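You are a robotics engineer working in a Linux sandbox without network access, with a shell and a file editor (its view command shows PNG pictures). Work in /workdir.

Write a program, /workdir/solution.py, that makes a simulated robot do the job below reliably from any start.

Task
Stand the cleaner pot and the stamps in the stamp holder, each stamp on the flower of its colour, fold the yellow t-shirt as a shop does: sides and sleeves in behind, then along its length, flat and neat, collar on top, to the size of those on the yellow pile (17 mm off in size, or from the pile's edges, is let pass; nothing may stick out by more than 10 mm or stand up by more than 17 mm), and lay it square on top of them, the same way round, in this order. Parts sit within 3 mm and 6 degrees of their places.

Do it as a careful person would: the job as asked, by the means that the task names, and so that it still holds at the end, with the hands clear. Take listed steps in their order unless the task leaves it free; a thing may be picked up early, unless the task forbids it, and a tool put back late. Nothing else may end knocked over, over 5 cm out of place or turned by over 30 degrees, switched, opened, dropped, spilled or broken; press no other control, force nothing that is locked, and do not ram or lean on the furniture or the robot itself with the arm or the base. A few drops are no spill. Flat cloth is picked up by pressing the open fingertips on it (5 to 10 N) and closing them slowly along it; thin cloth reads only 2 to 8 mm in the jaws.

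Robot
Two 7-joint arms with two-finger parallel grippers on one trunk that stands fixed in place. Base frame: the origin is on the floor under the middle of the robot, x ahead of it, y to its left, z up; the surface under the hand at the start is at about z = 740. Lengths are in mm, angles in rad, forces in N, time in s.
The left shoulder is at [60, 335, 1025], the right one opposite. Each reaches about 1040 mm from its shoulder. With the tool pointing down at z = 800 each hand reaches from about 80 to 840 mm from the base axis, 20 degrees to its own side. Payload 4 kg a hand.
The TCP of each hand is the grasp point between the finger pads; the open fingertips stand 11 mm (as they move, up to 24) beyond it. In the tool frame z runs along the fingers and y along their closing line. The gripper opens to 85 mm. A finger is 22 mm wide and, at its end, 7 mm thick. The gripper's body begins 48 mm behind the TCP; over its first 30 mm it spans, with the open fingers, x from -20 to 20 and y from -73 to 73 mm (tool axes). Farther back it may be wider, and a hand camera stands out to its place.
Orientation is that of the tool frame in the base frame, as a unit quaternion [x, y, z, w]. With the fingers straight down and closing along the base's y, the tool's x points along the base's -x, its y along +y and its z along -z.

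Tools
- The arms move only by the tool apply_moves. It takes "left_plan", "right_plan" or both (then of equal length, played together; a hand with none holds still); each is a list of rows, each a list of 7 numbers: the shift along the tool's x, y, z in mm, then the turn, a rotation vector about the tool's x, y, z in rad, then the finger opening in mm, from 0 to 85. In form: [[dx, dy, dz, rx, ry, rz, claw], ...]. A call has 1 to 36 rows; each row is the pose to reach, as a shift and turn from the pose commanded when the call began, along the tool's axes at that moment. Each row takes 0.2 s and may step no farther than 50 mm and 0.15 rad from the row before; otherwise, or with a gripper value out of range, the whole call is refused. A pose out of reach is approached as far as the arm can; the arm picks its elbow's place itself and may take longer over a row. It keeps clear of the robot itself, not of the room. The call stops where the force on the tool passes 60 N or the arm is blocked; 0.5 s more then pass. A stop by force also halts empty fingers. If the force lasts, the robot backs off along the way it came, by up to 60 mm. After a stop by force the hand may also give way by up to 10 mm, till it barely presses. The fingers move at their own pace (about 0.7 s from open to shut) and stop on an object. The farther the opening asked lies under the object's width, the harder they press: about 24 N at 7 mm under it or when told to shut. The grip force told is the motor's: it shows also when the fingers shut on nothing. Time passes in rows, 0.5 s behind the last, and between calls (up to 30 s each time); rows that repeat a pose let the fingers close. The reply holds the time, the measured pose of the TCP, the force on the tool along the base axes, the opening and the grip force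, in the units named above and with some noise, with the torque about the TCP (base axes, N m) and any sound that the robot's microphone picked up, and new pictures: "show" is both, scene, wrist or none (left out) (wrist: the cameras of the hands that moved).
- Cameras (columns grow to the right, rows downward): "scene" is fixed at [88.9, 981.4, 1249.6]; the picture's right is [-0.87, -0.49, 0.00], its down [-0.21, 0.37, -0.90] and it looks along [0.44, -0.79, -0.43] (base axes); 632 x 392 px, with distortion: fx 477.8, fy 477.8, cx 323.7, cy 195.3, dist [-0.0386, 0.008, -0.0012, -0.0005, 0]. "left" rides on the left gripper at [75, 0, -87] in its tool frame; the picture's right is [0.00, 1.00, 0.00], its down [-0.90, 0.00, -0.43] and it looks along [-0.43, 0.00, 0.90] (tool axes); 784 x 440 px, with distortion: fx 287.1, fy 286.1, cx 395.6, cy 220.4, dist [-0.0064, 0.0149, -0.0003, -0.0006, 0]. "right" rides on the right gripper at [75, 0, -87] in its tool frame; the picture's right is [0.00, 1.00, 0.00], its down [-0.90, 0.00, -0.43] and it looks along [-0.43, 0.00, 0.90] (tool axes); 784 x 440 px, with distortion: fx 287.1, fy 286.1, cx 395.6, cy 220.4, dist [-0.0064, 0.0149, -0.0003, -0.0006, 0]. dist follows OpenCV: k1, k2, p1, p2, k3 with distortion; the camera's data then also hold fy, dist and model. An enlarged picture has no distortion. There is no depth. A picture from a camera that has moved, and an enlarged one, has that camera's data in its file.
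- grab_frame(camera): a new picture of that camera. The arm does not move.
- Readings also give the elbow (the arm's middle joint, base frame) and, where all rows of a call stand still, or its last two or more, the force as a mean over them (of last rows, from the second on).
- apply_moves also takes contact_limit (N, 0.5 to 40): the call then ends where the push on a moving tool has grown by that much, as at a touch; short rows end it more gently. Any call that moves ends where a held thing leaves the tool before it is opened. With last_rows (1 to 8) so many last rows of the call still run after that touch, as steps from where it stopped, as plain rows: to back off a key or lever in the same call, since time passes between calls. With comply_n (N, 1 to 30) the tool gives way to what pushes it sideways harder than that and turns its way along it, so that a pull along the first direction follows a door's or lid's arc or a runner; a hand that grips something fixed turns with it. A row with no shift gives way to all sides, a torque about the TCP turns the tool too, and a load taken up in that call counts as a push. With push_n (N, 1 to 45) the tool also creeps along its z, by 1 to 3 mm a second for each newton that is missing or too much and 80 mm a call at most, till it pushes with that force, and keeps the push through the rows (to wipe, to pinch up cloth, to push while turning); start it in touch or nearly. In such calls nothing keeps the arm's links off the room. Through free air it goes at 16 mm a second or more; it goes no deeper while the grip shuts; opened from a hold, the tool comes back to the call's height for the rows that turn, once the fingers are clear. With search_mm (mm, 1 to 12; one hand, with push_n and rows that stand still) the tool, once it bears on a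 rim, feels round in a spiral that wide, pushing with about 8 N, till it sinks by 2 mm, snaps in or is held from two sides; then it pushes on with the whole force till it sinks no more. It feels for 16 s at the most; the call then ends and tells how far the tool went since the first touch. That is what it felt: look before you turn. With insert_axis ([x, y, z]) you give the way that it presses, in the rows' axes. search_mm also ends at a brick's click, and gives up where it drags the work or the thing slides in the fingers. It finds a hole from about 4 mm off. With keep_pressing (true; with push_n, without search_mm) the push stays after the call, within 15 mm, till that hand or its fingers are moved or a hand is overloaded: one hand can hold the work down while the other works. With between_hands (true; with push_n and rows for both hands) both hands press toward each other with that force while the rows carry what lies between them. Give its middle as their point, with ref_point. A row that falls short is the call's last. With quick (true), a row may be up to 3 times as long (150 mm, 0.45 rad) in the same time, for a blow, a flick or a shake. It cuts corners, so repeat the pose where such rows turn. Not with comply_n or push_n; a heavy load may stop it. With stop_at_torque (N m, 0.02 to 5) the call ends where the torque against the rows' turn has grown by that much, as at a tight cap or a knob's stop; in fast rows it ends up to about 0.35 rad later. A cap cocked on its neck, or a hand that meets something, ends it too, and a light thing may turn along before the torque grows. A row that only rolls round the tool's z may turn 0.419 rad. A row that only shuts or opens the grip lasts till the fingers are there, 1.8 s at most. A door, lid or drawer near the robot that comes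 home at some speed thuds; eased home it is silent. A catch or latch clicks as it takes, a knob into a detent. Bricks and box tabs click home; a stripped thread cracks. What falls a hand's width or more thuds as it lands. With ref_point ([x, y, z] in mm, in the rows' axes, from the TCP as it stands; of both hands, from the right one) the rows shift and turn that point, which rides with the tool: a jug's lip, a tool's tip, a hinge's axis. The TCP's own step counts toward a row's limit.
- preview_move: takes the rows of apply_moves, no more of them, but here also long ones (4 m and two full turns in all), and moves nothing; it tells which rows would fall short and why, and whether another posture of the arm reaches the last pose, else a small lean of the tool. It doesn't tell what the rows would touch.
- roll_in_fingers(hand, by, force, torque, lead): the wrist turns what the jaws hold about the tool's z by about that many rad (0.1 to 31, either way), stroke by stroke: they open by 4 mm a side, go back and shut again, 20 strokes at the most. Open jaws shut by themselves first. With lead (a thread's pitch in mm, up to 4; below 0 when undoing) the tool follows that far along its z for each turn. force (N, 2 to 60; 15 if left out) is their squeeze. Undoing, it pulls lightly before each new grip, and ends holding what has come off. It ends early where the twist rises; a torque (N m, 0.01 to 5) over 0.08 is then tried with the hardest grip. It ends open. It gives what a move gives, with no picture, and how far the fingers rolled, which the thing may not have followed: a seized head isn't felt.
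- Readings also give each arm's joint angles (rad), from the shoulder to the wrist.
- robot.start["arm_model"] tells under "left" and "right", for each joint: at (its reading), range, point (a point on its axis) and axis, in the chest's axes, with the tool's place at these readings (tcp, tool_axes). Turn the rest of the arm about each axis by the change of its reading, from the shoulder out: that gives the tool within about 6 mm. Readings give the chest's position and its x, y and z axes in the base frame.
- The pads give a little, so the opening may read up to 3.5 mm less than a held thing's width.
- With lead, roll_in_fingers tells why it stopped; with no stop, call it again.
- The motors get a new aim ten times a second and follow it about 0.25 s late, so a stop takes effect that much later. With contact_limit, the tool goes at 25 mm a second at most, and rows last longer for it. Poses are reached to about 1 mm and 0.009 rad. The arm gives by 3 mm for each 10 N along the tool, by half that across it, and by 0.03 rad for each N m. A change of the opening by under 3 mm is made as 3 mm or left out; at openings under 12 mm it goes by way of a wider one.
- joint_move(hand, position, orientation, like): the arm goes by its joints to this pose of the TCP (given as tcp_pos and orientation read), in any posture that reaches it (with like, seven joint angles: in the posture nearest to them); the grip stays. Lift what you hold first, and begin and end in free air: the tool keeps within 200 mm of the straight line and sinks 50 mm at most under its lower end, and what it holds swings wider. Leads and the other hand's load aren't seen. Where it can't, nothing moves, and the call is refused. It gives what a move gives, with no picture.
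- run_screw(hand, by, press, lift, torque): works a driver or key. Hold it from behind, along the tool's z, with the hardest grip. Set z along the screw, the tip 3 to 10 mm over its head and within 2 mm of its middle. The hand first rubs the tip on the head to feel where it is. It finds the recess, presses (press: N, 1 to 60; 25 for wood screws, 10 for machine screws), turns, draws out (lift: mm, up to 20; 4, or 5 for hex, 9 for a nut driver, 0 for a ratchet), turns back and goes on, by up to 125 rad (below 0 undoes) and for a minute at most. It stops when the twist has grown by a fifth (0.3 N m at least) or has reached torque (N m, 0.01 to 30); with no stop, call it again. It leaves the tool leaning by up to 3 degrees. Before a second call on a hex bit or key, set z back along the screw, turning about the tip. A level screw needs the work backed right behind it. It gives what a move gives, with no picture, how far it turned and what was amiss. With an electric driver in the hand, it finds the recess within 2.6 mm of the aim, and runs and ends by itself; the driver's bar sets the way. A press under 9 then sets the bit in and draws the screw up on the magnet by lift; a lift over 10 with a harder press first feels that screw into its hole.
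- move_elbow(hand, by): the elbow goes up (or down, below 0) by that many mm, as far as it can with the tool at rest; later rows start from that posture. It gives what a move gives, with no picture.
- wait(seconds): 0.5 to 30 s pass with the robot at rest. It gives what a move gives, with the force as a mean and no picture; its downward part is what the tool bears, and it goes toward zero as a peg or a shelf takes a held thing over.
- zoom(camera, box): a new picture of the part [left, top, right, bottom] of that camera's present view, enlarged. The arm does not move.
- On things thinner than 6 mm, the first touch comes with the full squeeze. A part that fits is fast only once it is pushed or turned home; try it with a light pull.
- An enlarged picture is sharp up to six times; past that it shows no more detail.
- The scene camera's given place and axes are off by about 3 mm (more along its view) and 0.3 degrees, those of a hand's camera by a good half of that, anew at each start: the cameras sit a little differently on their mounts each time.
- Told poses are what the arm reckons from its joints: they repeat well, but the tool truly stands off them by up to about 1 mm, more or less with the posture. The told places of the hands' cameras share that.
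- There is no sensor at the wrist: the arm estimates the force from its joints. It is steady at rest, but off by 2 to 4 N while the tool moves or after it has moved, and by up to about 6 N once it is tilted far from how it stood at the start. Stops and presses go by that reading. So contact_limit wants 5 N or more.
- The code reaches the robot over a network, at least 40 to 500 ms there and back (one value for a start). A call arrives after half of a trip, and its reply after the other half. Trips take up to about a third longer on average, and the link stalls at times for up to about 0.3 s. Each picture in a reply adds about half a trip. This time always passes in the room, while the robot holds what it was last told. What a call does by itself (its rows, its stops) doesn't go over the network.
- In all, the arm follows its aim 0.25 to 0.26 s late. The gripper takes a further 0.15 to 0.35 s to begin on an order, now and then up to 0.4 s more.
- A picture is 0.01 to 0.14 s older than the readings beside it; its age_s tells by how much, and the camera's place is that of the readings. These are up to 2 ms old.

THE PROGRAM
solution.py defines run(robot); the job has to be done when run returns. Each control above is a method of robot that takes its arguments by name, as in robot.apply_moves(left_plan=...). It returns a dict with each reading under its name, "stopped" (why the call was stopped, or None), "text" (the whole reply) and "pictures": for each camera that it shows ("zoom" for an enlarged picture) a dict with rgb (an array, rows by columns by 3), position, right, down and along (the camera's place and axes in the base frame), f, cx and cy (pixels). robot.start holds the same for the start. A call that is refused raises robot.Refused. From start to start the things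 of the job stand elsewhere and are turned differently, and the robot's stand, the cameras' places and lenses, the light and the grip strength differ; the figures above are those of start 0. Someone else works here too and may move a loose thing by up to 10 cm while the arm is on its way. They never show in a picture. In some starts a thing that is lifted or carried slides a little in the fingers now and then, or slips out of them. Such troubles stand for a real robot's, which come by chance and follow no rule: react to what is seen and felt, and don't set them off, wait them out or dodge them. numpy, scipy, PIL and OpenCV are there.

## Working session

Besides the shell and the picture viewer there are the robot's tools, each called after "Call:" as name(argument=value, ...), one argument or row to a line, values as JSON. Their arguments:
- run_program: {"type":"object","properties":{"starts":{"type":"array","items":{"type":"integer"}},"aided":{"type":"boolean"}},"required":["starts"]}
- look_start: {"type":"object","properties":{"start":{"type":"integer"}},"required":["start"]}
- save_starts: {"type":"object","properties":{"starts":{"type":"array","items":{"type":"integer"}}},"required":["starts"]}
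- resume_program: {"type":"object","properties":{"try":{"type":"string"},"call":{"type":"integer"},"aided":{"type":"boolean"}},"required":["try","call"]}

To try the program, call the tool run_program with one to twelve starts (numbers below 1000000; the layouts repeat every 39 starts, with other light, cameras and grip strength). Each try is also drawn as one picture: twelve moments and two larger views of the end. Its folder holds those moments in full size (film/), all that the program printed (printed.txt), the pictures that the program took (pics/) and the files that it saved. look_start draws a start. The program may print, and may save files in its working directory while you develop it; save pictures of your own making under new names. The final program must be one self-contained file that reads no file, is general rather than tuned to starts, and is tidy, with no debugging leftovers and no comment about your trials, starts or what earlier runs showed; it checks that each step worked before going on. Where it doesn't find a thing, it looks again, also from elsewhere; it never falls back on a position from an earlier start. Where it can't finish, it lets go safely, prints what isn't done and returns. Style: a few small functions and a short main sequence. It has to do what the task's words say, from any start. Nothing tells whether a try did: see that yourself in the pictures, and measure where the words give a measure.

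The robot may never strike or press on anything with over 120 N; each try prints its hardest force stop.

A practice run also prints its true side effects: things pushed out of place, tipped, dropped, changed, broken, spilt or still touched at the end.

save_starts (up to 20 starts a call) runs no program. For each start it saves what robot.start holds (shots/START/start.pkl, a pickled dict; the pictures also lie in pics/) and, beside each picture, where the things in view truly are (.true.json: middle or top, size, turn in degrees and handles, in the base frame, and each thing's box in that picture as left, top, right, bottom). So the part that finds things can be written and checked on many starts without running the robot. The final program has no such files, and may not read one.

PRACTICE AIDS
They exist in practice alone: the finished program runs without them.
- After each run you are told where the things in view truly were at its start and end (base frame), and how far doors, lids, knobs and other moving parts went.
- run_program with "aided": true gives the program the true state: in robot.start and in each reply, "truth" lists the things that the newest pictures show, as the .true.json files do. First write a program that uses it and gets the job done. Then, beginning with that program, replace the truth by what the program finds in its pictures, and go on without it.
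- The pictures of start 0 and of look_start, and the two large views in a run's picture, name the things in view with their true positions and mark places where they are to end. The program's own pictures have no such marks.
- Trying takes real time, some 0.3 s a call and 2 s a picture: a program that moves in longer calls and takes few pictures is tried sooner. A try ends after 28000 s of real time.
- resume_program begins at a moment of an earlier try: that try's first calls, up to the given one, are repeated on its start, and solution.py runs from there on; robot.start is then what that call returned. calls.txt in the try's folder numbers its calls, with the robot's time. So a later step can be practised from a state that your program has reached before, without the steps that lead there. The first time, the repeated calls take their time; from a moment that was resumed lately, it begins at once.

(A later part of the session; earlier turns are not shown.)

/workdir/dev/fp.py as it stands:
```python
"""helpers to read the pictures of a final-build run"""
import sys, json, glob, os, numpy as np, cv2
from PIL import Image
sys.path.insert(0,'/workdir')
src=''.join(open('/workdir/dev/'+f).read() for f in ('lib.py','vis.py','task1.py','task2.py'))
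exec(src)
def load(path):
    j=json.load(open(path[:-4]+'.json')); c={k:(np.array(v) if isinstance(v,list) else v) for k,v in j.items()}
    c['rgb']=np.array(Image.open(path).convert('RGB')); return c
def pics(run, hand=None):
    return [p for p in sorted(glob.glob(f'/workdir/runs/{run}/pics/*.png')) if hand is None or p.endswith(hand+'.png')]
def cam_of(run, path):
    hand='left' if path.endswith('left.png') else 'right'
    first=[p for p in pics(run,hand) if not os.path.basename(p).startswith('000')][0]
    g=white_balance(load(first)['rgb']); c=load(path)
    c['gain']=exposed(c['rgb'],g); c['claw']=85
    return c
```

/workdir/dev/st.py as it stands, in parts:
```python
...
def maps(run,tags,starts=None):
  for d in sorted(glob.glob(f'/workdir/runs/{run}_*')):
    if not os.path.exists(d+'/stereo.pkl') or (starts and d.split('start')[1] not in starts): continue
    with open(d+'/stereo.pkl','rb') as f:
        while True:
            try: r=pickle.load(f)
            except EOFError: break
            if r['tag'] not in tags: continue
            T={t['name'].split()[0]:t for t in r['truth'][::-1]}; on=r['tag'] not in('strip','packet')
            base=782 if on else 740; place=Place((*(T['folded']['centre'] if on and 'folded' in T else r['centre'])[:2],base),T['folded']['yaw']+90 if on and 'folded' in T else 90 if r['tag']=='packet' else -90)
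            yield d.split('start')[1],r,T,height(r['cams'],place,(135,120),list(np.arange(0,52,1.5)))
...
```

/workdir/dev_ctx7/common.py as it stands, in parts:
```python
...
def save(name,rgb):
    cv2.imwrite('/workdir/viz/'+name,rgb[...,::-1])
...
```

View /workdir/viz/s.png

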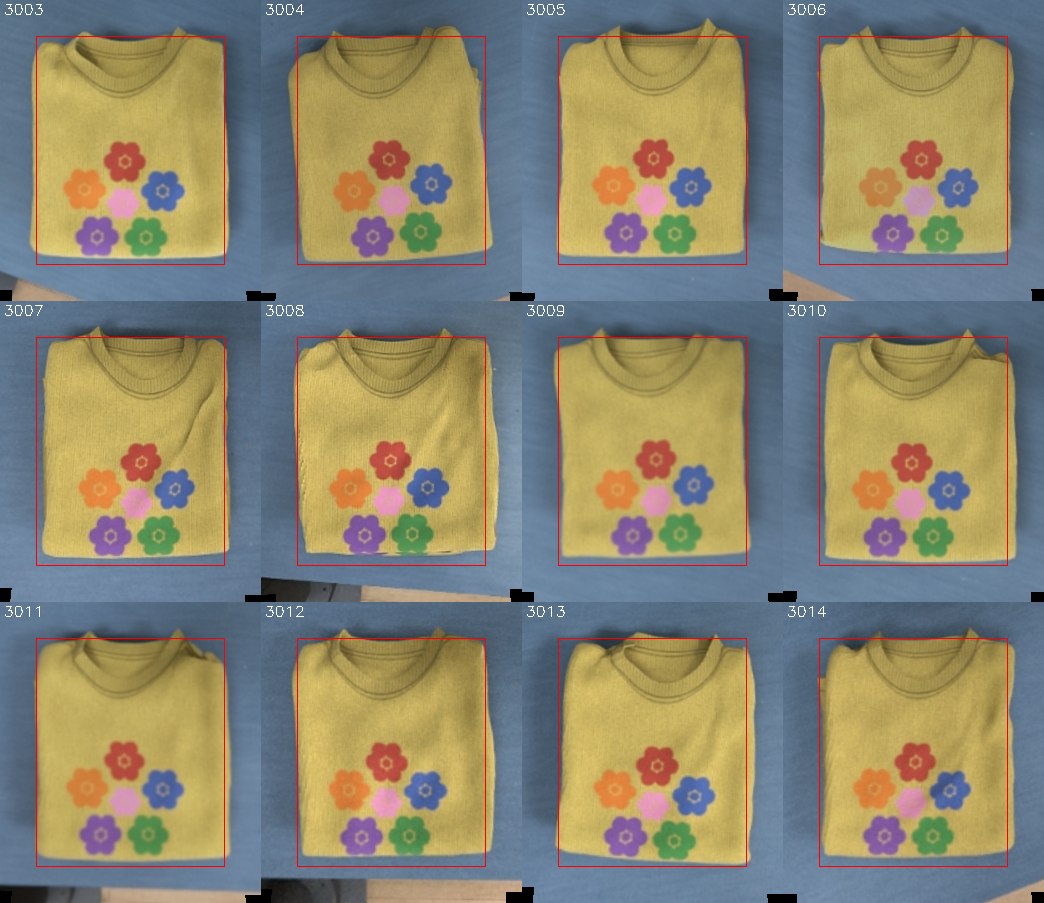

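Call:
run_program(
  starts=[3015,3016,3017,3018,3019,3020,3021,3022,3023,3024,3025,3026],
)

```text
start 3015: the program ran to its end; ended at 463 s after 254 calls; force stops 0; side effects: none; picture: runs/042_start3015/film.png
truly, at the start (base frame, mm): red fabric stamp middle [464.0, 371.0, 764.0], turned -66.0 degrees; blue fabric stamp middle [610.0, 96.0, 764.0], turned -108.0 degrees; green fabric stamp middle [456.0, 277.0, 764.0], turned 168.0 degrees; purple fabric stamp middle [537.0, 344.0, 764.0], turned -127.0 degrees; pink fabric stamp middle [545.0, 129.0, 764.0], turned 82.0 degrees; orange fabric stamp middle [472.0, 121.0, 764.0], turned -124.0 degrees; cleaner pot middle [908.0, -477.0, 769.0], turned -176.0 degrees; yellow t-shirt middle [676.0, -149.0, 742.0], its own corners (two of the hem, then the upper outer ends) [[421.0, -21.0, 742.0], [473.0, -350.0, 742.0], [829.0, -380.0, 743.0], [750.0, 118.0, 743.0]], the middle of its top edge [876.0, -117.0, 742.0], 100% lying open; stamp holder middle [721.0, 250.0, 751.0], turned -90.0 degrees
truly, at the end (base frame, mm): red fabric stamp middle [655.0, 309.0, 777.0], turned -90.0 degrees; blue fabric stamp middle [655.0, 250.0, 777.0], turned -90.0 degrees; green fabric stamp middle [655.0, 192.0, 777.0], turned 90.0 degrees; purple fabric stamp middle [720.0, 309.0, 777.0], turned -90.0 degrees; pink fabric stamp middle [720.0, 250.0, 777.0], turned 90.0 degrees; orange fabric stamp middle [720.0, 192.0, 777.0], turned -90.0 degrees; cleaner pot middle [781.0, 251.0, 782.0], turned -102.0 degrees; yellow t-shirt middle [605.0, -570.0, 792.0], its own corners (two of the hem, then the upper outer ends) [[680.0, -500.0, 792.0], [691.0, -574.0, 790.0], [614.0, -514.0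, 792.0], [665.0, -598.0, 796.0]], the middle of its top edge [709.0, -527.0, 783.0], 28% lying open; folded yellow t-shirt middle [612.0, -565.0, 771.0], turned -68.0 degrees; folded yellow t-shirt middle [615.0, -572.0, 750.0], turned -71.0 degrees
Done.

start 3016: the program ran to its end; ended at 568 s after 257 calls; force stops 0; side effects: none; picture: runs/042_start3016/film.png
truly, at the start (base frame, mm): red fabric stamp middle [514.0, 565.0, 764.0], turned 35.0 degrees; blue fabric stamp middle [439.0, 225.0, 764.0], turned -91.0 degrees; green fabric stamp middle [397.0, 399.0, 764.0], turned 159.0 degrees; purple fabric stamp middle [423.0, 475.0, 764.0], turned -53.0 degrees; pink fabric stamp middle [421.0, 320.0, 764.0], turned -67.0 degrees; orange fabric stamp middle [504.0, 429.0, 764.0], turned -95.0 degrees; cleaner pot middle [876.0, -381.0, 769.0], turned 89.0 degrees; yellow t-shirt middle [626.0, 1.0, 742.0], its own corners (two of the hem, then the upper outer ends) [[371.0, 129.0, 742.0], [423.0, -200.0, 742.0], [779.0, -231.0, 743.0], [700.0, 268.0, 743.0]], the middle of its top edge [826.0, 33.0, 742.0], 100% lying open; stamp holder middle [671.0, 400.0, 751.0], turned -90.0 degrees; folded yellow t-shirt middle [629.0, -352.0, 771.0], turned -103.0 degrees; folded yellow t-shirt middle [625.0, -362.0, 750.0], turned -106.0 degrees
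truly, at the end (base frame, mm): red fabric stamp middle [605.0, 458.0, 777.0], turned 90.0 degrees; blue fabric stamp middle [604.0, 400.0, 777.0], turned -90.0 degrees; green fabric stamp middle [604.0, 341.0, 777.0], turned 90.0 degrees; purple fabric stamp middle [670.0, 458.0, 777.0], turned -90.0 degrees; pink fabric stamp middle [671.0, 400.0, 777.0], turned -90.0 degrees; orange fabric stamp middle [670.0, 342.0, 777.0], turned -90.0 degrees; cleaner pot middle [732.0, 399.0, 782.0], turned -136.0 degrees; yellow t-shirt middle [627.0, -345.0, 792.0], its own corners (two of the hem, then the upper outer ends) [[706.0, -326.0, 789.0], [688.0, -402.0, 791.0], [664.0, -326.0, 787.0], [668.0, -401.0, 795.0]], the middle of its top edge [741.0, -375.0, 783.0], 30% lying open; folded yellow t-shirt middle [629.0, -352.0, 771.0], turned -103.0 degrees; folded yellow t-shirt middle [625.0, -362.0, 750.0], turned -106.0 degrees; stamp holder middle [670.0, 399.0, 751.0], turned -90.0 degrees
Done.

start 3017: the program ran to its end; ended at 511 s after 252 calls; force stops 0; side effects: none; picture: runs/042_start3017/film.png
truly, at the start (base frame, mm): red fabric stamp middle [415.0, 442.0, 764.0], turned -93.0 degrees; blue fabric stamp middle [608.0, 207.0, 764.0], turned -110.0 degrees; green fabric stamp middle [535.0, 272.0, 764.0], turned -53.0 degrees; purple fabric stamp middle [591.0, 502.0, 764.0], turned -129.0 degrees; pink fabric stamp middle [551.0, 169.0, 764.0], turned -83.0 degrees; orange fabric stamp middle [443.0, 301.0, 764.0], turned -123.0 degrees; cleaner pot middle [736.0, -465.0, 769.0], turned 116.0 degrees; yellow t-shirt middle [626.0, -49.0, 742.0], its own corners (two of the hem, then the upper outer ends) [[371.0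, 79.0, 742.0], [423.0, -250.0, 742.0], [779.0, -280.0, 743.0], [700.0, 218.0, 743.0]], the middle of its top edge [826.0, -17.0, 742.0], 100% lying open; stamp holder middle [671.0, 350.0, 751.0], turned -90.0 degrees; folded yellow t-shirt middle [534.0, -474.0, 771.0], turned -83.0 degrees
truly, at the end (base frame, mm): red fabric stamp middle [605.0, 408.0, 777.0], turned -90.0 degrees; blue fabric stamp middle [606.0, 351.0, 777.0], turned -90.0 degrees; green fabric stamp middle [606.0, 293.0, 777.0], turned -90.0 degrees; purple fabric stamp middle [672.0, 408.0, 777.0], turned -90.0 degrees; pink fabric stamp middle [671.0, 351.0, 777.0], turned -90.0 degrees; orange fabric stamp middle [672.0, 292.0, 777.0], turned -90.0 degrees; cleaner pot middle [734.0, 350.0, 782.0], turned -154.0 degrees; yellow t-shirt middle [533.0, -474.0, 792.0], its own corners (two of the hem, then the upper outer ends) [[607.0, -422.0, 788.0], [610.0, -496.0, 789.0], [538.0, -432.0, 789.0], [584.0, -509.0, 795.0]], the middle of its top edge [655.0, -467.0, 773.0], 30% lying open; folded yellow t-shirt middle [534.0, -474.0, 771.0], turned -83.0 degrees; folded yellow t-shirt middle [536.0, -478.0, 750.0], turned -86.0 degrees; stamp holder middle [671.0, 350.0, 751.0], turned -90.0 degrees
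Done.

start 3018: the program ran to its end; ended at 535 s after 263 calls; force stops 0; side effects: none; picture: runs/042_start3018/film.png
truly, at the start (base frame, mm): red fabric stamp middle [444.0, 487.0, 764.0], turned -73.0 degrees; blue fabric stamp middle [589.0, 193.0, 764.0], turned -150.0 degrees; green fabric stamp middle [424.0, 372.0, 764.0], turned -23.0 degrees; purple fabric stamp middle [493.0, 422.0, 764.0], turned -113.0 degrees; pink fabric stamp middle [394.0, 288.0, 764.0], turned -69.0 degrees; orange fabric stamp middle [498.0, 335.0, 764.0], turned -117.0 degrees; cleaner pot middle [727.0, -384.0, 769.0], turned 20.0 degrees; yellow t-shirt middle [626.0, -49.0, 742.0], its own corners (two of the hem, then the upper outer ends) [[371.0, 79.0, 742.0], [423.0, -250.0, 742.0], [779.0, -281.0, 743.0], [700.0, 218.0, 743.0]], the middle of its top edge [826.0, -17.0, 742.0], 100% lying open; stamp holder middle [671.0, 350.0, 751.0], turned -90.0 degrees
truly, at the end (base frame, mm): red fabric stamp middle [606.0, 408.0, 777.0], turned -90.0 degrees; blue fabric stamp middle [606.0, 349.0, 777.0], turned -90.0 degrees; green fabric stamp middle [606.0, 291.0, 777.0], turned -90.0 degrees; purple fabric stamp middle [671.0, 408.0, 777.0], turned -90.0 degrees; pink fabric stamp middle [672.0, 349.0, 777.0], turned -90.0 degrees; orange fabric stamp middle [672.0, 291.0, 777.0], turned -90.0 degrees; cleaner pot middle [733.0, 350.0, 782.0], turned 109.0 degrees; yellow t-shirt middle [528.0, -457.0, 792.0], its own corners (two of the hem, then the upper outer ends) [[619.0, -425.0, 788.0], [607.0, -497.0, 792.0], [498.0, -475.0, 795.0], [572.0, -498.0, 795.0]], the middle of its top edge [651.0, -472.0, 775.0], 31% lying open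; folded yellow t-shirt middle [530.0, -450.0, 771.0], turned -96.0 degrees; folded yellow t-shirt middle [527.0, -464.0, 750.0], turned -98.0 degrees; stamp holder middle [671.0, 350.0, 751.0], turned -90.0 degrees
Done.

start 3019: the program ran to its end; ended at 495 s after 261 calls; force stops 0; side effects: none; picture: runs/042_start3019/film.png
truly, at the start (base frame, mm): red fabric stamp middle [379.0, 442.0, 764.0], turned -121.0 degrees; blue fabric stamp middle [528.0, 156.0, 764.0], turned -112.0 degrees; green fabric stamp middle [354.0, 324.0, 764.0], turned -50.0 degrees; purple fabric stamp middle [554.0, 431.0, 764.0], turned -99.0 degrees; pink fabric stamp middle [436.0, 240.0, 764.0], turned -96.0 degrees; orange fabric stamp middle [486.0, 366.0, 764.0], turned -117.0 degrees; cleaner pot middle [597.0, -353.0, 769.0], turned 53.0 degrees; yellow t-shirt middle [576.0, -99.0, 742.0], its own corners (two of the hem, then the upper outer ends) [[321.0, 29.0, 742.0], [373.0, -300.0, 742.0], [729.0, -330.0, 743.0], [650.0, 168.0, 743.0]], the middle of its top edge [776.0, -67.0, 742.0], 100% lying open; stamp holder middle [621.0, 300.0, 751.0], turned -90.0 degrees; leaflet middle [875.0, 267.0, 873.0], turned -98.0 degrees
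truly, at the end (base frame, mm): red fabric stamp middle [555.0, 358.0, 777.0], turned -90.0 degrees; blue fabric stamp middle [555.0, 301.0, 777.0], turned -90.0 degrees; green fabric stamp middle [555.0, 241.0, 777.0], turned -90.0 degrees; purple fabric stamp middle [621.0, 358.0, 777.0], turned -90.0 degrees; pink fabric stamp middle [621.0, 300.0, 777.0], turned -90.0 degrees; orange fabric stamp middle [621.0, 242.0, 777.0], turned -90.0 degrees; cleaner pot middle [682.0, 300.0, 782.0], turned 146.0 degrees; yellow t-shirt middle [495.0, -561.0, 792.0], its own corners (two of the hem, then the upper outer ends) [[559.0, -499.0, 789.0], [577.0, -575.0, 791.0], [497.0, -531.0, 789.0], [557.0, -584.0, 796.0]], the middle of its top edge [617.0, -546.0, 771.0], 29% lying open; folded yellow t-shirt middle [489.0, -556.0, 771.0], turned -75.0 degrees; folded yellow t-shirt middle [491.0, -559.0, 750.0], turned -77.0 degrees; stamp holder middle [620.0, 300.0, 751.0], turned -90.0 degrees
Done.

start 3020: the program ran to its end; ended at 505 s after 277 calls; force stops 0; side effects: none; picture: runs/042_start3020/film.png
truly, at the start (base frame, mm): red fabric stamp middle [468.0, 467.0, 764.0], turned 100.0 degrees; blue fabric stamp middle [408.0, 139.0, 764.0], turned -78.0 degrees; green fabric stamp middle [488.0, 201.0, 764.0], turned -80.0 degrees; purple fabric stamp middle [441.0, 398.0, 764.0], turned -72.0 degrees; pink fabric stamp middle [372.0, 222.0, 764.0], turned -92.0 degrees; orange fabric stamp middle [440.0, 314.0, 764.0], turned 96.0 degrees; cleaner pot middle [787.0, -431.0, 769.0], turned -119.0 degrees; yellow t-shirt middle [576.0, -99.0, 742.0], its own corners (two of the hem, then the upper outer ends) [[321.0,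 29.0, 742.0], [373.0, -300.0, 742.0], [729.0, -330.0, 743.0], [650.0, 168.0, 743.0]], the middle of its top edge [776.0, -67.0, 742.0], 100% lying open; stamp holder middle [621.0, 300.0, 751.0], turned -90.0 degrees; folded yellow t-shirt middle [519.0, -502.0, 771.0], turned -98.0 degrees; leaflet middle [915.0, 292.0, 873.0], turned -97.0 degrees; folded yellow t-shirt middle [516.0, -516.0, 750.0], turned -100.0 degrees
truly, at the end (base frame, mm): red fabric stamp middle [554.0, 358.0, 777.0], turned 90.0 degrees; blue fabric stamp middle [554.0, 300.0, 777.0], turned -90.0 degrees; green fabric stamp middle [554.0, 242.0, 777.0], turned -90.0 degrees; purple fabric stamp middle [621.0, 358.0, 777.0], turned -90.0 degrees; pink fabric stamp middle [620.0, 299.0, 777.0], turned -90.0 degrees; orange fabric stamp middle [620.0, 242.0, 777.0], turned 90.0 degrees; cleaner pot middle [682.0, 299.0, 782.0], turned 10.0 degrees; yellow t-shirt middle [517.0, -509.0, 792.0], its own corners (two of the hem, then the upper outer ends) [[607.0, -477.0, 788.0], [592.0, -541.0, 792.0], [513.0, -484.0, 786.0], [558.0, -556.0, 795.0]], the middle of its top edge [637.0, -527.0, 773.0], 30% lying open; folded yellow t-shirt middle [519.0, -502.0, 771.0], turned -98.0 degrees; folded yellow t-shirt middle [516.0, -516.0, 750.0], turned -100.0 degrees; stamp holder middle [620.0, 300.0, 751.0], turned -90.0 degrees
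Done.

start 3021: the program ran to its end; ended at 487 s after 261 calls; force stops 0; side effects: none; picture: runs/042_start3021/film.png
truly, at the start (base frame, mm): red fabric stamp middle [503.0, 541.0, 764.0], turned -95.0 degrees; blue fabric stamp middle [629.0, 238.0, 764.0], turned 128.0 degrees; green fabric stamp middle [539.0, 335.0, 764.0], turned -84.0 degrees; purple fabric stamp middle [582.0, 519.0, 764.0], turned -68.0 degrees; pink fabric stamp middle [475.0, 227.0, 764.0], turned -52.0 degrees; orange fabric stamp middle [524.0, 400.0, 764.0], turned 150.0 degrees; cleaner pot middle [912.0, -284.0, 769.0], turned 169.0 degrees; yellow t-shirt middle [676.0, 1.0, 742.0], its own corners (two of the hem, then the upper outer ends) [[421.0, 129.0, 742.0], [473.0, -200.0, 742.0], [829.0, -231.0, 743.0], [750.0, 268.0, 743.0]], the middle of its top edge [876.0, 33.0, 742.0], 100% lying open; folded yellow t-shirt middle [591.0, -323.0, 771.0], turned -75.0 degrees; stamp holder middle [721.0, 400.0, 751.0], turned -90.0 degrees; folded yellow t-shirt middle [593.0, -326.0, 750.0], turned -78.0 degrees
truly, at the end (base frame, mm): red fabric stamp middle [654.0, 458.0, 777.0], turned -90.0 degrees; blue fabric stamp middle [654.0, 401.0, 777.0], turned 90.0 degrees; green fabric stamp middle [655.0, 343.0, 777.0], turned -90.0 degrees; purple fabric stamp middle [721.0, 458.0, 777.0], turned -90.0 degrees; pink fabric stamp middle [721.0, 401.0, 777.0], turned -90.0 degrees; orange fabric stamp middle [722.0, 342.0, 777.0], turned 91.0 degrees; cleaner pot middle [782.0, 401.0, 782.0], turned -63.0 degrees; yellow t-shirt middle [586.0, -333.0, 793.0], its own corners (two of the hem, then the upper outer ends) [[662.0, -260.0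, 789.0], [675.0, -330.0, 792.0], [578.0, -306.0, 787.0], [640.0, -348.0, 796.0]], the middle of its top edge [695.0, -319.0, 783.0], 28% lying open; folded yellow t-shirt middle [591.0, -323.0, 771.0], turned -75.0 degrees; folded yellow t-shirt middle [593.0, -326.0, 750.0], turned -78.0 degrees; stamp holder middle [720.0, 400.0, 751.0], turned -90.0 degrees
Done.

start 3022: the program ran to its end; ended at 452 s after 252 calls; force stops 0; side effects: none; picture: runs/042_start3022/film.png
truly, at the start (base frame, mm): red fabric stamp middle [480.0, 456.0, 764.0], turned -60.0 degrees; blue fabric stamp middle [502.0, 191.0, 764.0], turned -145.0 degrees; green fabric stamp middle [566.0, 284.0, 764.0], turned -26.0 degrees; purple fabric stamp middle [567.0, 485.0, 764.0], turned -77.0 degrees; pink fabric stamp middle [483.0, 342.0, 764.0], turned -52.0 degrees; orange fabric stamp middle [584.0, 402.0, 764.0], turned -110.0 degrees; cleaner pot middle [785.0, -429.0, 769.0], turned -164.0 degrees; yellow t-shirt middle [676.0, -49.0, 742.0], its own corners (two of the hem, then the upper outer ends) [[421.0, 79.0, 742.0], [473.0, -250.0, 742.0], [829.0, -280.0, 743.0], [750.0, 218.0, 743.0]], the middle of its top edge [876.0, -17.0, 742.0], 100% lying open; folded yellow t-shirt middle [586.0, -415.0, 771.0], turned -92.0 degrees; stamp holder middle [721.0, 350.0, 751.0], turned -90.0 degrees; folded yellow t-shirt middle [585.0, -425.0, 750.0], turned -94.0 degrees
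truly, at the end (base frame, mm): red fabric stamp middle [655.0, 407.0, 777.0], turned -90.0 degrees; blue fabric stamp middle [655.0, 350.0, 777.0], turned -89.0 degrees; green fabric stamp middle [655.0, 293.0, 777.0], turned -90.0 degrees; purple fabric stamp middle [720.0, 409.0, 777.0], turned -90.0 degrees; pink fabric stamp middle [721.0, 350.0, 777.0], turned -90.0 degrees; orange fabric stamp middle [720.0, 291.0, 777.0], turned -90.0 degrees; cleaner pot middle [782.0, 350.0, 782.0], turned -95.0 degrees; yellow t-shirt middle [586.0, -411.0, 791.0], its own corners (two of the hem, then the upper outer ends) [[672.0, -375.0, 790.0], [661.0, -489.0, 789.0], [608.0, -388.0, 791.0], [637.0, -457.0, 794.0]], the middle of its top edge [702.0, -417.0, 784.0], 31% lying open; folded yellow t-shirt middle [586.0, -415.0, 771.0], turned -92.0 degrees; folded yellow t-shirt middle [585.0, -425.0, 750.0], turned -94.0 degrees
Done.

start 3023: the program ran to its end; ended at 541 s after 315 calls; force stops 0; side effects: none; picture: runs/042_start3023/film.png
truly, at the start (base frame, mm): red fabric stamp middle [457.0, 510.0, 764.0], turned -141.0 degrees; blue fabric stamp middle [563.0, 290.0, 764.0], turned -78.0 degrees; green fabric stamp middle [493.0, 409.0, 764.0], turned -57.0 degrees; purple fabric stamp middle [535.0, 491.0, 764.0], turned -151.0 degrees; pink fabric stamp middle [458.0, 195.0, 764.0], turned -103.0 degrees; orange fabric stamp middle [499.0, 294.0, 764.0], turned -106.0 degrees; cleaner pot middle [796.0, -388.0, 769.0], turned 89.0 degrees; yellow t-shirt middle [676.0, 1.0, 742.0], its own corners (two of the hem, then the upper outer ends) [[421.0, 129.0, 742.0], [473.0, -200.0, 742.0], [829.0, -230.0, 743.0], [750.0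, 268.0, 743.0]], the middle of its top edge [876.0, 33.0, 742.0], 100% lying open; stamp holder middle [721.0, 400.0, 751.0], turned -90.0 degrees
truly, at the end (base frame, mm): red fabric stamp middle [656.0, 458.0, 777.0], turned -90.0 degrees; blue fabric stamp middle [655.0, 401.0, 777.0], turned -90.0 degrees; green fabric stamp middle [655.0, 343.0, 777.0], turned -90.0 degrees; purple fabric stamp middle [721.0, 459.0, 777.0], turned -90.0 degrees; pink fabric stamp middle [721.0, 401.0, 777.0], turned -90.0 degrees; orange fabric stamp middle [722.0, 342.0, 777.0], turned -90.0 degrees; cleaner pot middle [783.0, 401.0, 782.0], turned 164.0 degrees; yellow t-shirt middle [612.0, -389.0, 792.0], its own corners (two of the hem, then the upper outer ends) [[687.0, -345.0, 788.0], [685.0, -408.0, 792.0], [636.0, -348.0, 789.0], [656.0, -426.0, 798.0]], the middle of its top edge [733.0, -387.0, 777.0], 29% lying open; folded yellow t-shirt middle [613.0, -392.0, 771.0], turned -87.0 degrees; folded yellow t-shirt middle [613.0, -399.0, 750.0], turned -90.0 degrees; stamp holder middle [721.0, 400.0, 751.0], turned -90.0 degrees
Done.

start 3024: the program ran to its end; ended at 492 s after 261 calls; force stops 0; side effects: none; picture: runs/042_start3024/film.png
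truly, at the start (base frame, mm): red fabric stamp middle [379.0, 431.0, 764.0], turned -86.0 degrees; blue fabric stamp middle [489.0, 152.0, 764.0], turned -91.0 degrees; green fabric stamp middle [439.0, 242.0, 764.0], turned 1.0 degrees; purple fabric stamp middle [419.0, 367.0, 764.0], turned -94.0 degrees; pink fabric stamp middle [355.0, 181.0, 764.0], turned -80.0 degrees; orange fabric stamp middle [360.0, 274.0, 764.0], turned -126.0 degrees; cleaner pot middle [895.0, -405.0, 769.0], turned 41.0 degrees; yellow t-shirt middle [576.0, -99.0, 742.0], its own corners (two of the hem, then the upper outer ends) [[321.0, 29.0, 742.0], [373.0, -300.0, 742.0], [729.0, -330.0, 743.0], [650.0, 168.0, 743.0]], the middle of its top edge [776.0, -67.0, 742.0], 100% lying open; stamp holder middle [621.0, 300.0, 751.0], turned -90.0 degrees; leaflet middle [901.0, 348.0, 873.0], turned -92.0 degrees
truly, at the end (base frame, mm): red fabric stamp middle [554.0, 358.0, 777.0], turned -90.0 degrees; blue fabric stamp middle [555.0, 301.0, 777.0], turned -90.0 degrees; green fabric stamp middle [556.0, 243.0, 777.0], turned 90.0 degrees; purple fabric stamp middle [620.0, 358.0, 777.0], turned -90.0 degrees; pink fabric stamp middle [620.0, 300.0, 777.0], turned -90.0 degrees; orange fabric stamp middle [622.0, 242.0, 777.0], turned -90.0 degrees; cleaner pot middle [682.0, 300.0, 782.0], turned -165.0 degrees; yellow t-shirt middle [515.0, -493.0, 792.0], its own corners (two of the hem, then the upper outer ends) [[602.0, -469.0, 789.0], [583.0, -531.0, 790.0], [562.0, -464.0, 789.0], [556.0, -542.0, 796.0]], the middle of its top edge [626.0, -517.0, 783.0], 29% lying open; folded yellow t-shirt middle [519.0, -497.0, 771.0], turned -103.0 degrees; folded yellow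 t-shirt middle [515.0, -508.0, 750.0], turned -105.0 degrees; stamp holder middle [620.0, 300.0, 751.0], turned -90.0 degrees
Done.

start 3025: the program ran to its end; ended at 490 s after 257 calls; force stops 0; side effects: none; picture: runs/042_start3025/film.png
truly, at the start (base frame, mm): red fabric stamp middle [307.0, 425.0, 764.0], turned -83.0 degrees; blue fabric stamp middle [351.0, 177.0, 764.0], turned -129.0 degrees; green fabric stamp middle [347.0, 365.0, 764.0], turned -4.0 degrees; purple fabric stamp middle [404.0, 471.0, 764.0], turned -122.0 degrees; pink fabric stamp middle [363.0, 269.0, 764.0], turned -74.0 degrees; orange fabric stamp middle [431.0, 282.0, 764.0], turned -117.0 degrees; cleaner pot middle [680.0, -334.0, 769.0], turned 74.0 degrees; yellow t-shirt middle [514.0, -46.0, 742.0], its own corners (two of the hem, then the upper outer ends) [[258.0, 80.0, 742.0], [314.0, -249.0, 742.0], [669.0, -276.0, 743.0], [585.0, 222.0, 743.0]], the middle of its top edge [714.0, -12.0, 742.0], 100% lying open; stamp holder middle [571.0, 350.0, 751.0], turned -90.0 degrees; leaflet middle [871.0, 310.0, 873.0], turned -96.0 degrees
truly, at the end (base frame, mm): red fabric stamp middle [505.0, 408.0, 777.0], turned -90.0 degrees; blue fabric stamp middle [505.0, 351.0, 777.0], turned -90.0 degrees; green fabric stamp middle [506.0, 292.0, 777.0], turned -90.0 degrees; purple fabric stamp middle [572.0, 408.0, 777.0], turned -90.0 degrees; pink fabric stamp middle [572.0, 351.0, 777.0], turned -90.0 degrees; orange fabric stamp middle [571.0, 293.0, 777.0], turned -90.0 degrees; cleaner pot middle [633.0, 351.0, 782.0], turned 151.0 degrees; yellow t-shirt middle [423.0, -473.0, 792.0], its own corners (two of the hem, then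 the upper outer ends) [[501.0, -435.0, 790.0], [509.0, -496.0, 790.0], [456.0, -422.0, 791.0], [480.0, -503.0, 795.0]], the middle of its top edge [538.0, -452.0, 783.0], 29% lying open; folded yellow t-shirt middle [429.0, -470.0, 771.0], turned -83.0 degrees; folded yellow t-shirt middle [431.0, -475.0, 750.0], turned -86.0 degrees; stamp holder middle [571.0, 350.0, 751.0], turned -90.0 degrees
Done.

start 3026: the program ran to its end; ended at 456 s after 246 calls; force stops 0; side effects: none; picture: runs/042_start3026/film.png
truly, at the start (base frame, mm): red fabric stamp middle [536.0, 365.0, 764.0], turned -83.0 degrees; blue fabric stamp middle [565.0, 86.0, 764.0], turned -121.0 degrees; green fabric stamp middle [600.0, 184.0, 764.0], turned -78.0 degrees; purple fabric stamp middle [540.0, 253.0, 764.0], turned -110.0 degrees; pink fabric stamp middle [502.0, 136.0, 764.0], turned -56.0 degrees; orange fabric stamp middle [621.0, 302.0, 764.0], turned -112.0 degrees; cleaner pot middle [769.0, -400.0, 769.0], turned -130.0 degrees; yellow t-shirt middle [726.0, -149.0, 742.0], its own corners (two of the hem, then the upper outer ends) [[471.0, -21.0, 742.0], [523.0, -350.0, 742.0], [879.0, -381.0, 743.0], [800.0, 118.0, 743.0]], the middle of its top edge [926.0, -118.0, 742.0], 100% lying open
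truly, at the end (base frame, mm): red fabric stamp middle [705.0, 309.0, 777.0], turned -90.0 degrees; blue fabric stamp middle [705.0, 251.0, 777.0], turned -90.0 degrees; green fabric stamp middle [705.0, 193.0, 777.0], turned -90.0 degrees; purple fabric stamp middle [772.0, 308.0, 777.0], turned -90.0 degrees; pink fabric stamp middle [771.0, 251.0, 777.0], turned -90.0 degrees; orange fabric stamp middle [772.0, 193.0, 777.0], turned -90.0 degrees; cleaner pot middle [833.0, 250.0, 782.0], turned -67.0 degrees; yellow t-shirt middle [647.0, -577.0, 792.0], its own corners (two of the hem, then the upper outer ends) [[713.0, -514.0, 788.0], [721.0, -576.0, 791.0], [641.0, -548.0, 786.0], [697.0, -607.0, 795.0]], the middle of its top edge [761.0, -551.0, 783.0], 29% lying open; folded yellow t-shirt middle [656.0, -569.0, 771.0], turned -75.0 degrees; folded yellow t-shirt middle [658.0, -571.0, 750.0], turned -77.0 degrees
Done.
```

```bash
cd /workdir && python3 dev/fin.py 042
```

```text
042_start3015 [ 612. -562.] 22 edges [ 6. -3. -3. -6.] print 0.71 [-57.   1.] -6
042_start3016 [ 632. -351.] -14 edges [10.  2.  5.  4.] print 0.76 [-47.  10.] 0
042_start3017 [ 534. -469.] 8 edges [12.  5. -4. -2.] print 0.81 [-44.  -2.] -4
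042_start3018 [ 529. -448.] -4 edges [ 14.   5. -12.  -6.] print 0.79 [-51.  -4.] 0
042_start3019 [ 491. -551.] 16 edges [12.  7. -8. -8.] print 0.79 [-44.  -6.] -6
042_start3020 [ 522. -498.] -8 edges [ 12.   6. -12.  -6.] print 0.84 [-48.  -8.] 0
042_start3021 [ 592. -319.] 15 edges [ 10.  -7. -11.  -1.] print 0.39 [-63.  -3.] 0
042_start3022 [ 589. -413.] -2 edges [ 8.  3. -2.  7.] print 0.81 [-46.  15.] -4
042_start3023 [ 615. -388.] 3 edges [ 9.  1.  4. -1.] print 0.82 [-48.  -3.] 0
042_start3024 [ 517. -496.] -12 edges [7. 2. 2. 6.] print 0.82 [-55.   2.] 2
042_start3025 [ 428. -469.] 8 edges [ 5.  2. -6.  4.] print 0.81 [-56.  -4.] 0
042_start3026 [ 655. -565.] 16 edges [  2.  -0. -10.  -7.] print 0.82 [-52. -10.] 0
```

View /workdir/viz/s.png

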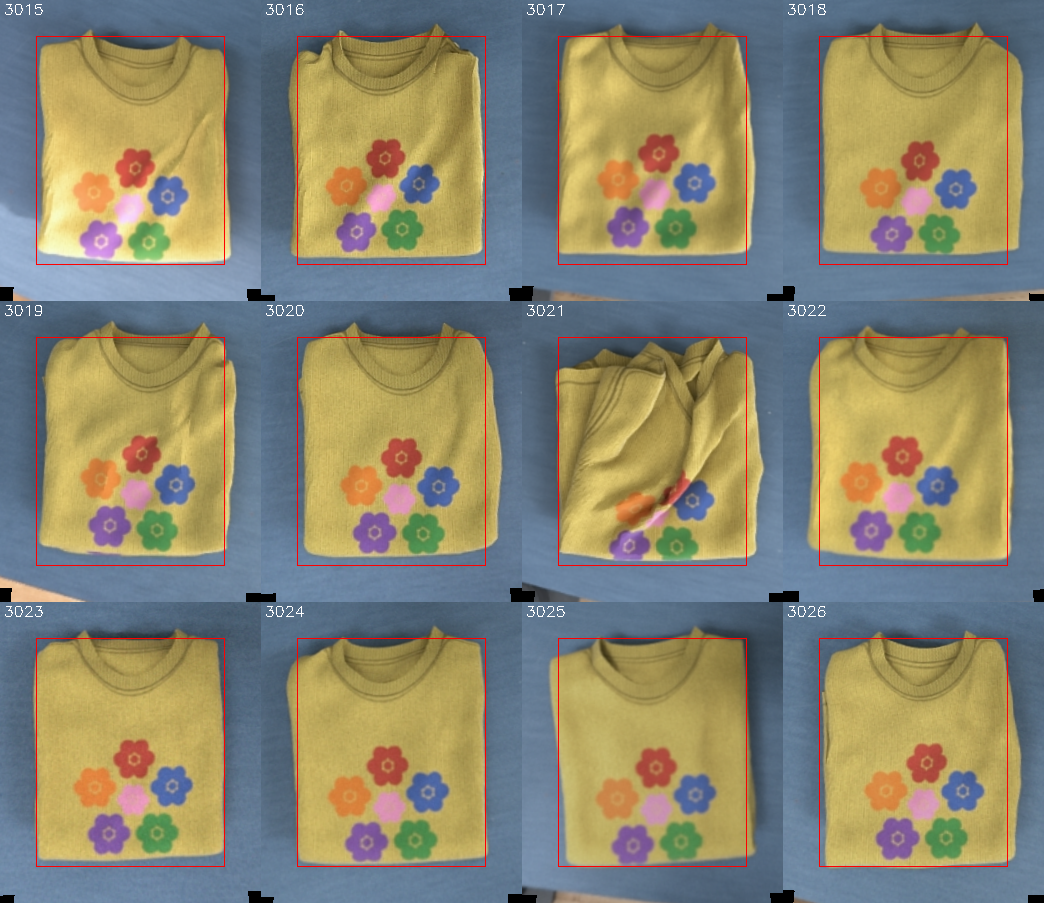

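```bash
cd /workdir && cat dev/fp.py; ls runs/042_start3021/pics | grep png | tail -14; tail -75 runs/042_start3021/calls.txt | cut -c1-170
```

```text
"""helpers to read the pictures of a final-build run"""
import sys, json, glob, os, numpy as np, cv2
from PIL import Image
sys.path.insert(0,'/workdir')
src=''.join(open('/workdir/dev/'+f).read() for f in ('lib.py','vis.py','task1.py','task2.py'))
exec(src)
def load(path):
    j=json.load(open(path[:-4]+'.json')); c={k:(np.array(v) if isinstance(v,list) else v) for k,v in j.items()}
    c['rgb']=np.array(Image.open(path).convert('RGB')); return c
def pics(run, hand=None):
    return [p for p in sorted(glob.glob(f'/workdir/runs/{run}/pics/*.png')) if hand is None or p.endswith(hand+'.png')]
def cam_of(run, path):
    hand='left' if path.endswith('left.png') else 'right'
    first=[p for p in pics(run,hand) if not os.path.basename(p).startswith('000')][0]
    g=white_balance(load(first)['rgb']); c=load(path)
    c['gain']=exposed(c['rgb'],g); c['claw']=85
    return c
195_zoom.png
199_right.png
201_right.png
203_right.png
205_right.png
207_right.png
219_right.png
229_right.png
231_right.png
242_left.png
250_left.png
253_right.png
299_right.png
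302_zoom.png
187 304.7 s apply_moves
188 308.5 s apply_moves
189 311.4 s apply_moves
190 314.2 s apply_moves
191 317.4 s apply_moves
192 321.7 s apply_moves
193 327.1 s apply_moves
194 327.2 s grab_frame
195 329.2 s apply_moves
196 329.3 s grab_frame
197 335.2 s apply_moves
198 336.4 s apply_moves
199 340.8 s apply_moves
200 342.7 s apply_moves
201 346.3 s apply_moves
202 349.5 s apply_moves
203 354.5 s apply_moves
204 359.0 s apply_moves
205 359.1 s grab_frame
206 362.8 s apply_moves
207 368.3 s apply_moves
208 373.1 s apply_moves
209 374.8 s apply_moves
210 378.7 s apply_moves
211 382.8 s apply_moves
212 382.9 s grab_frame
213 386.4 s apply_moves
214 389.4 s apply_moves
215 389.5 s grab_frame
216 394.4 s apply_moves
217 396.4 s apply_moves
218 410.5 s apply_moves
219 413.3 s apply_moves
220 418.1 s apply_moves
221 422.7 s apply_moves
222 423.5 s apply_moves
223 426.8 s apply_moves
224 432.1 s apply_moves
225 435.7 s apply_moves
226 436.9 s apply_moves
227 438.6 s apply_moves
228 439.6 s apply_moves
229 440.6 s apply_moves
230 442.4 s apply_moves
231 443.5 s apply_moves
232 444.6 s apply_moves
233 446.4 s apply_moves
234 447.4 s apply_moves
235 448.4 s apply_moves
236 450.1 s apply_moves
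237 451.1 s apply_moves
238 452.1 s apply_moves
239 453.8 s apply_moves
240 454.9 s apply_moves
241 456.8 s apply_moves
242 458.5 s apply_moves
243 459.5 s apply_moves
244 460.7 s apply_moves
245 462.4 s apply_moves
246 463.6 s apply_moves
247 464.7 s apply_moves
248 466.4 s apply_moves
249 467.4 s apply_moves
250 468.4 s apply_moves
251 470.1 s apply_moves
252 471.1 s apply_moves
253 472.1 s apply_moves
254 473.8 s apply_moves
255 474.8 s apply_moves
256 476.9 s apply_moves
257 477.0 s grab_frame
258 479.5 s apply_moves
259 483.4 s apply_moves
260 483.5 s zoom
261 486.8 s apply_moves
```

```bash
cd /workdir && cat > dev/fs.py <<'E'
"""fs.py RUN_START name.. : sheet of a final-build run's pictures (upper part)"""
import sys,glob,numpy as np,cv2
from PIL import Image
run=sys.argv[1].replace('_','_start'); ims=[]
names=sys.argv[2:]
if names[0].startswith('last'): names=[p.split('/')[-1][:3] for p in sorted(glob.glob(f'/workdir/runs/{run}/pics/*.png'))[-int(names[0][4:]):]]
for n in names:
    p=glob.glob(f'/workdir/runs/{run}/pics/{n}_*.png')[0]; im=np.array(Image.open(p).convert('RGB'))
    im=cv2.resize(im[:330,150:650] if 'zoom' not in p else im,(500,330)); cv2.putText(im,p.split('/')[-1],(3,14),0,.5,(255,0,0),1); ims.append(im)
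n=3; ims+=[ims[0]*0]*(-len(ims)%n)
Image.fromarray(np.vstack([np.hstack(ims[i:i+n]) for i in range(0,len(ims),n)])).save('/workdir/viz/s.png')
E
python3 dev/fs.py 042_3021 219 229 231 242 250 299; ls runs/042_start3021/film
```

```text
00_0s.png
01_27s.png
02_53s.png
03_78s.png
04_104s.png
05_132s.png
06_155s.png
07_197s.png
08_245s.png
09_314s.png
10_396s.png
11_487s.png
```

View /workdir/viz/s.png

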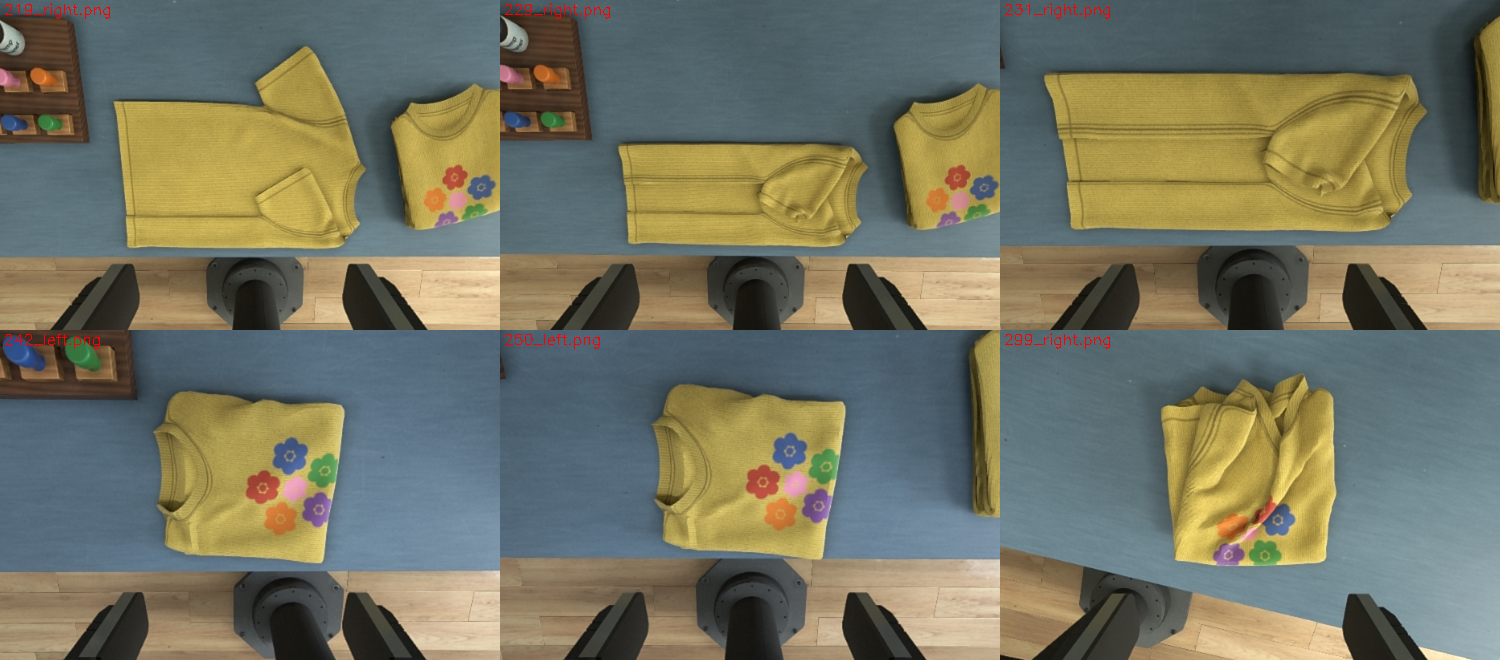

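```bash
cd /workdir && cat dev/res4.py | head -40; cat > dev/pks.py <<'E'
"""pks.py RUN..: last packet picture (left camera) of final-build runs"""
import sys,glob,numpy as np,cv2
from PIL import Image
ims=[]
for run in sys.argv[1:]:
  for d in sorted(glob.glob(f'/workdir/runs/{run}_*')):
    p=sorted(glob.glob(d+'/pics/*left.png'))[-1]; im=np.array(Image.open(p).convert('RGB'))[35:255,270:530].copy()
    cv2.putText(im,d.split('start')[1],(3,14),0,.5,(255,0,0),1); ims.append(im)
n=6; ims+=[ims[0]*0]*(-len(ims)%n)
Image.fromarray(np.vstack([np.hstack(ims[i:i+n]) for i in range(0,len(ims),n)])).save('/workdir/viz/s.png')
E
python3 dev/pks.py 041 042
```

```text
def run(robot):
    G['n'] = 0; robot = Spy(robot)
    for h in HANDS + ('scene',): robot.start['pictures'][h] = robot.grab_frame(camera=h)['pictures'][h]
    rig = Rig(robot); rig.look('left'); rig.look('right')
    pile = Place((658.5, -571.3, 775), 17.5)
    packet = measure_folded(rig, Place((561.7, -73.7, 740), 88.8), pile)
    _play = Rig.play
    def play(rig, **k):
        r = _play(rig, **k)
        if 'stack' in stage() or 'pat' in stage():
            if np.linalg.norm(rig.at('right')[:2] - pile()[:2]) < 200:
                rig.robot.grab_frame(camera='scene'); T = G.pop('truth', None) or []
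                y = next((t for t in T if t['name'].startswith('yellow')), None)
                print('watch', stage()[12:], [t['centre'][:2] for t in T if t['name'].startswith('folded')], y and pile.local(y['neck']), np.array(rig.read['left_ft_force']), np.array(rig.read['right_ft_force']), hands_of(rig))
        return r
    Rig.play = play
    globals()['pat'] = lambda *a: None
    try: lay_on_pile(rig, packet, 178.3, pile)
    except Undone as e: print('Not done', e)
```

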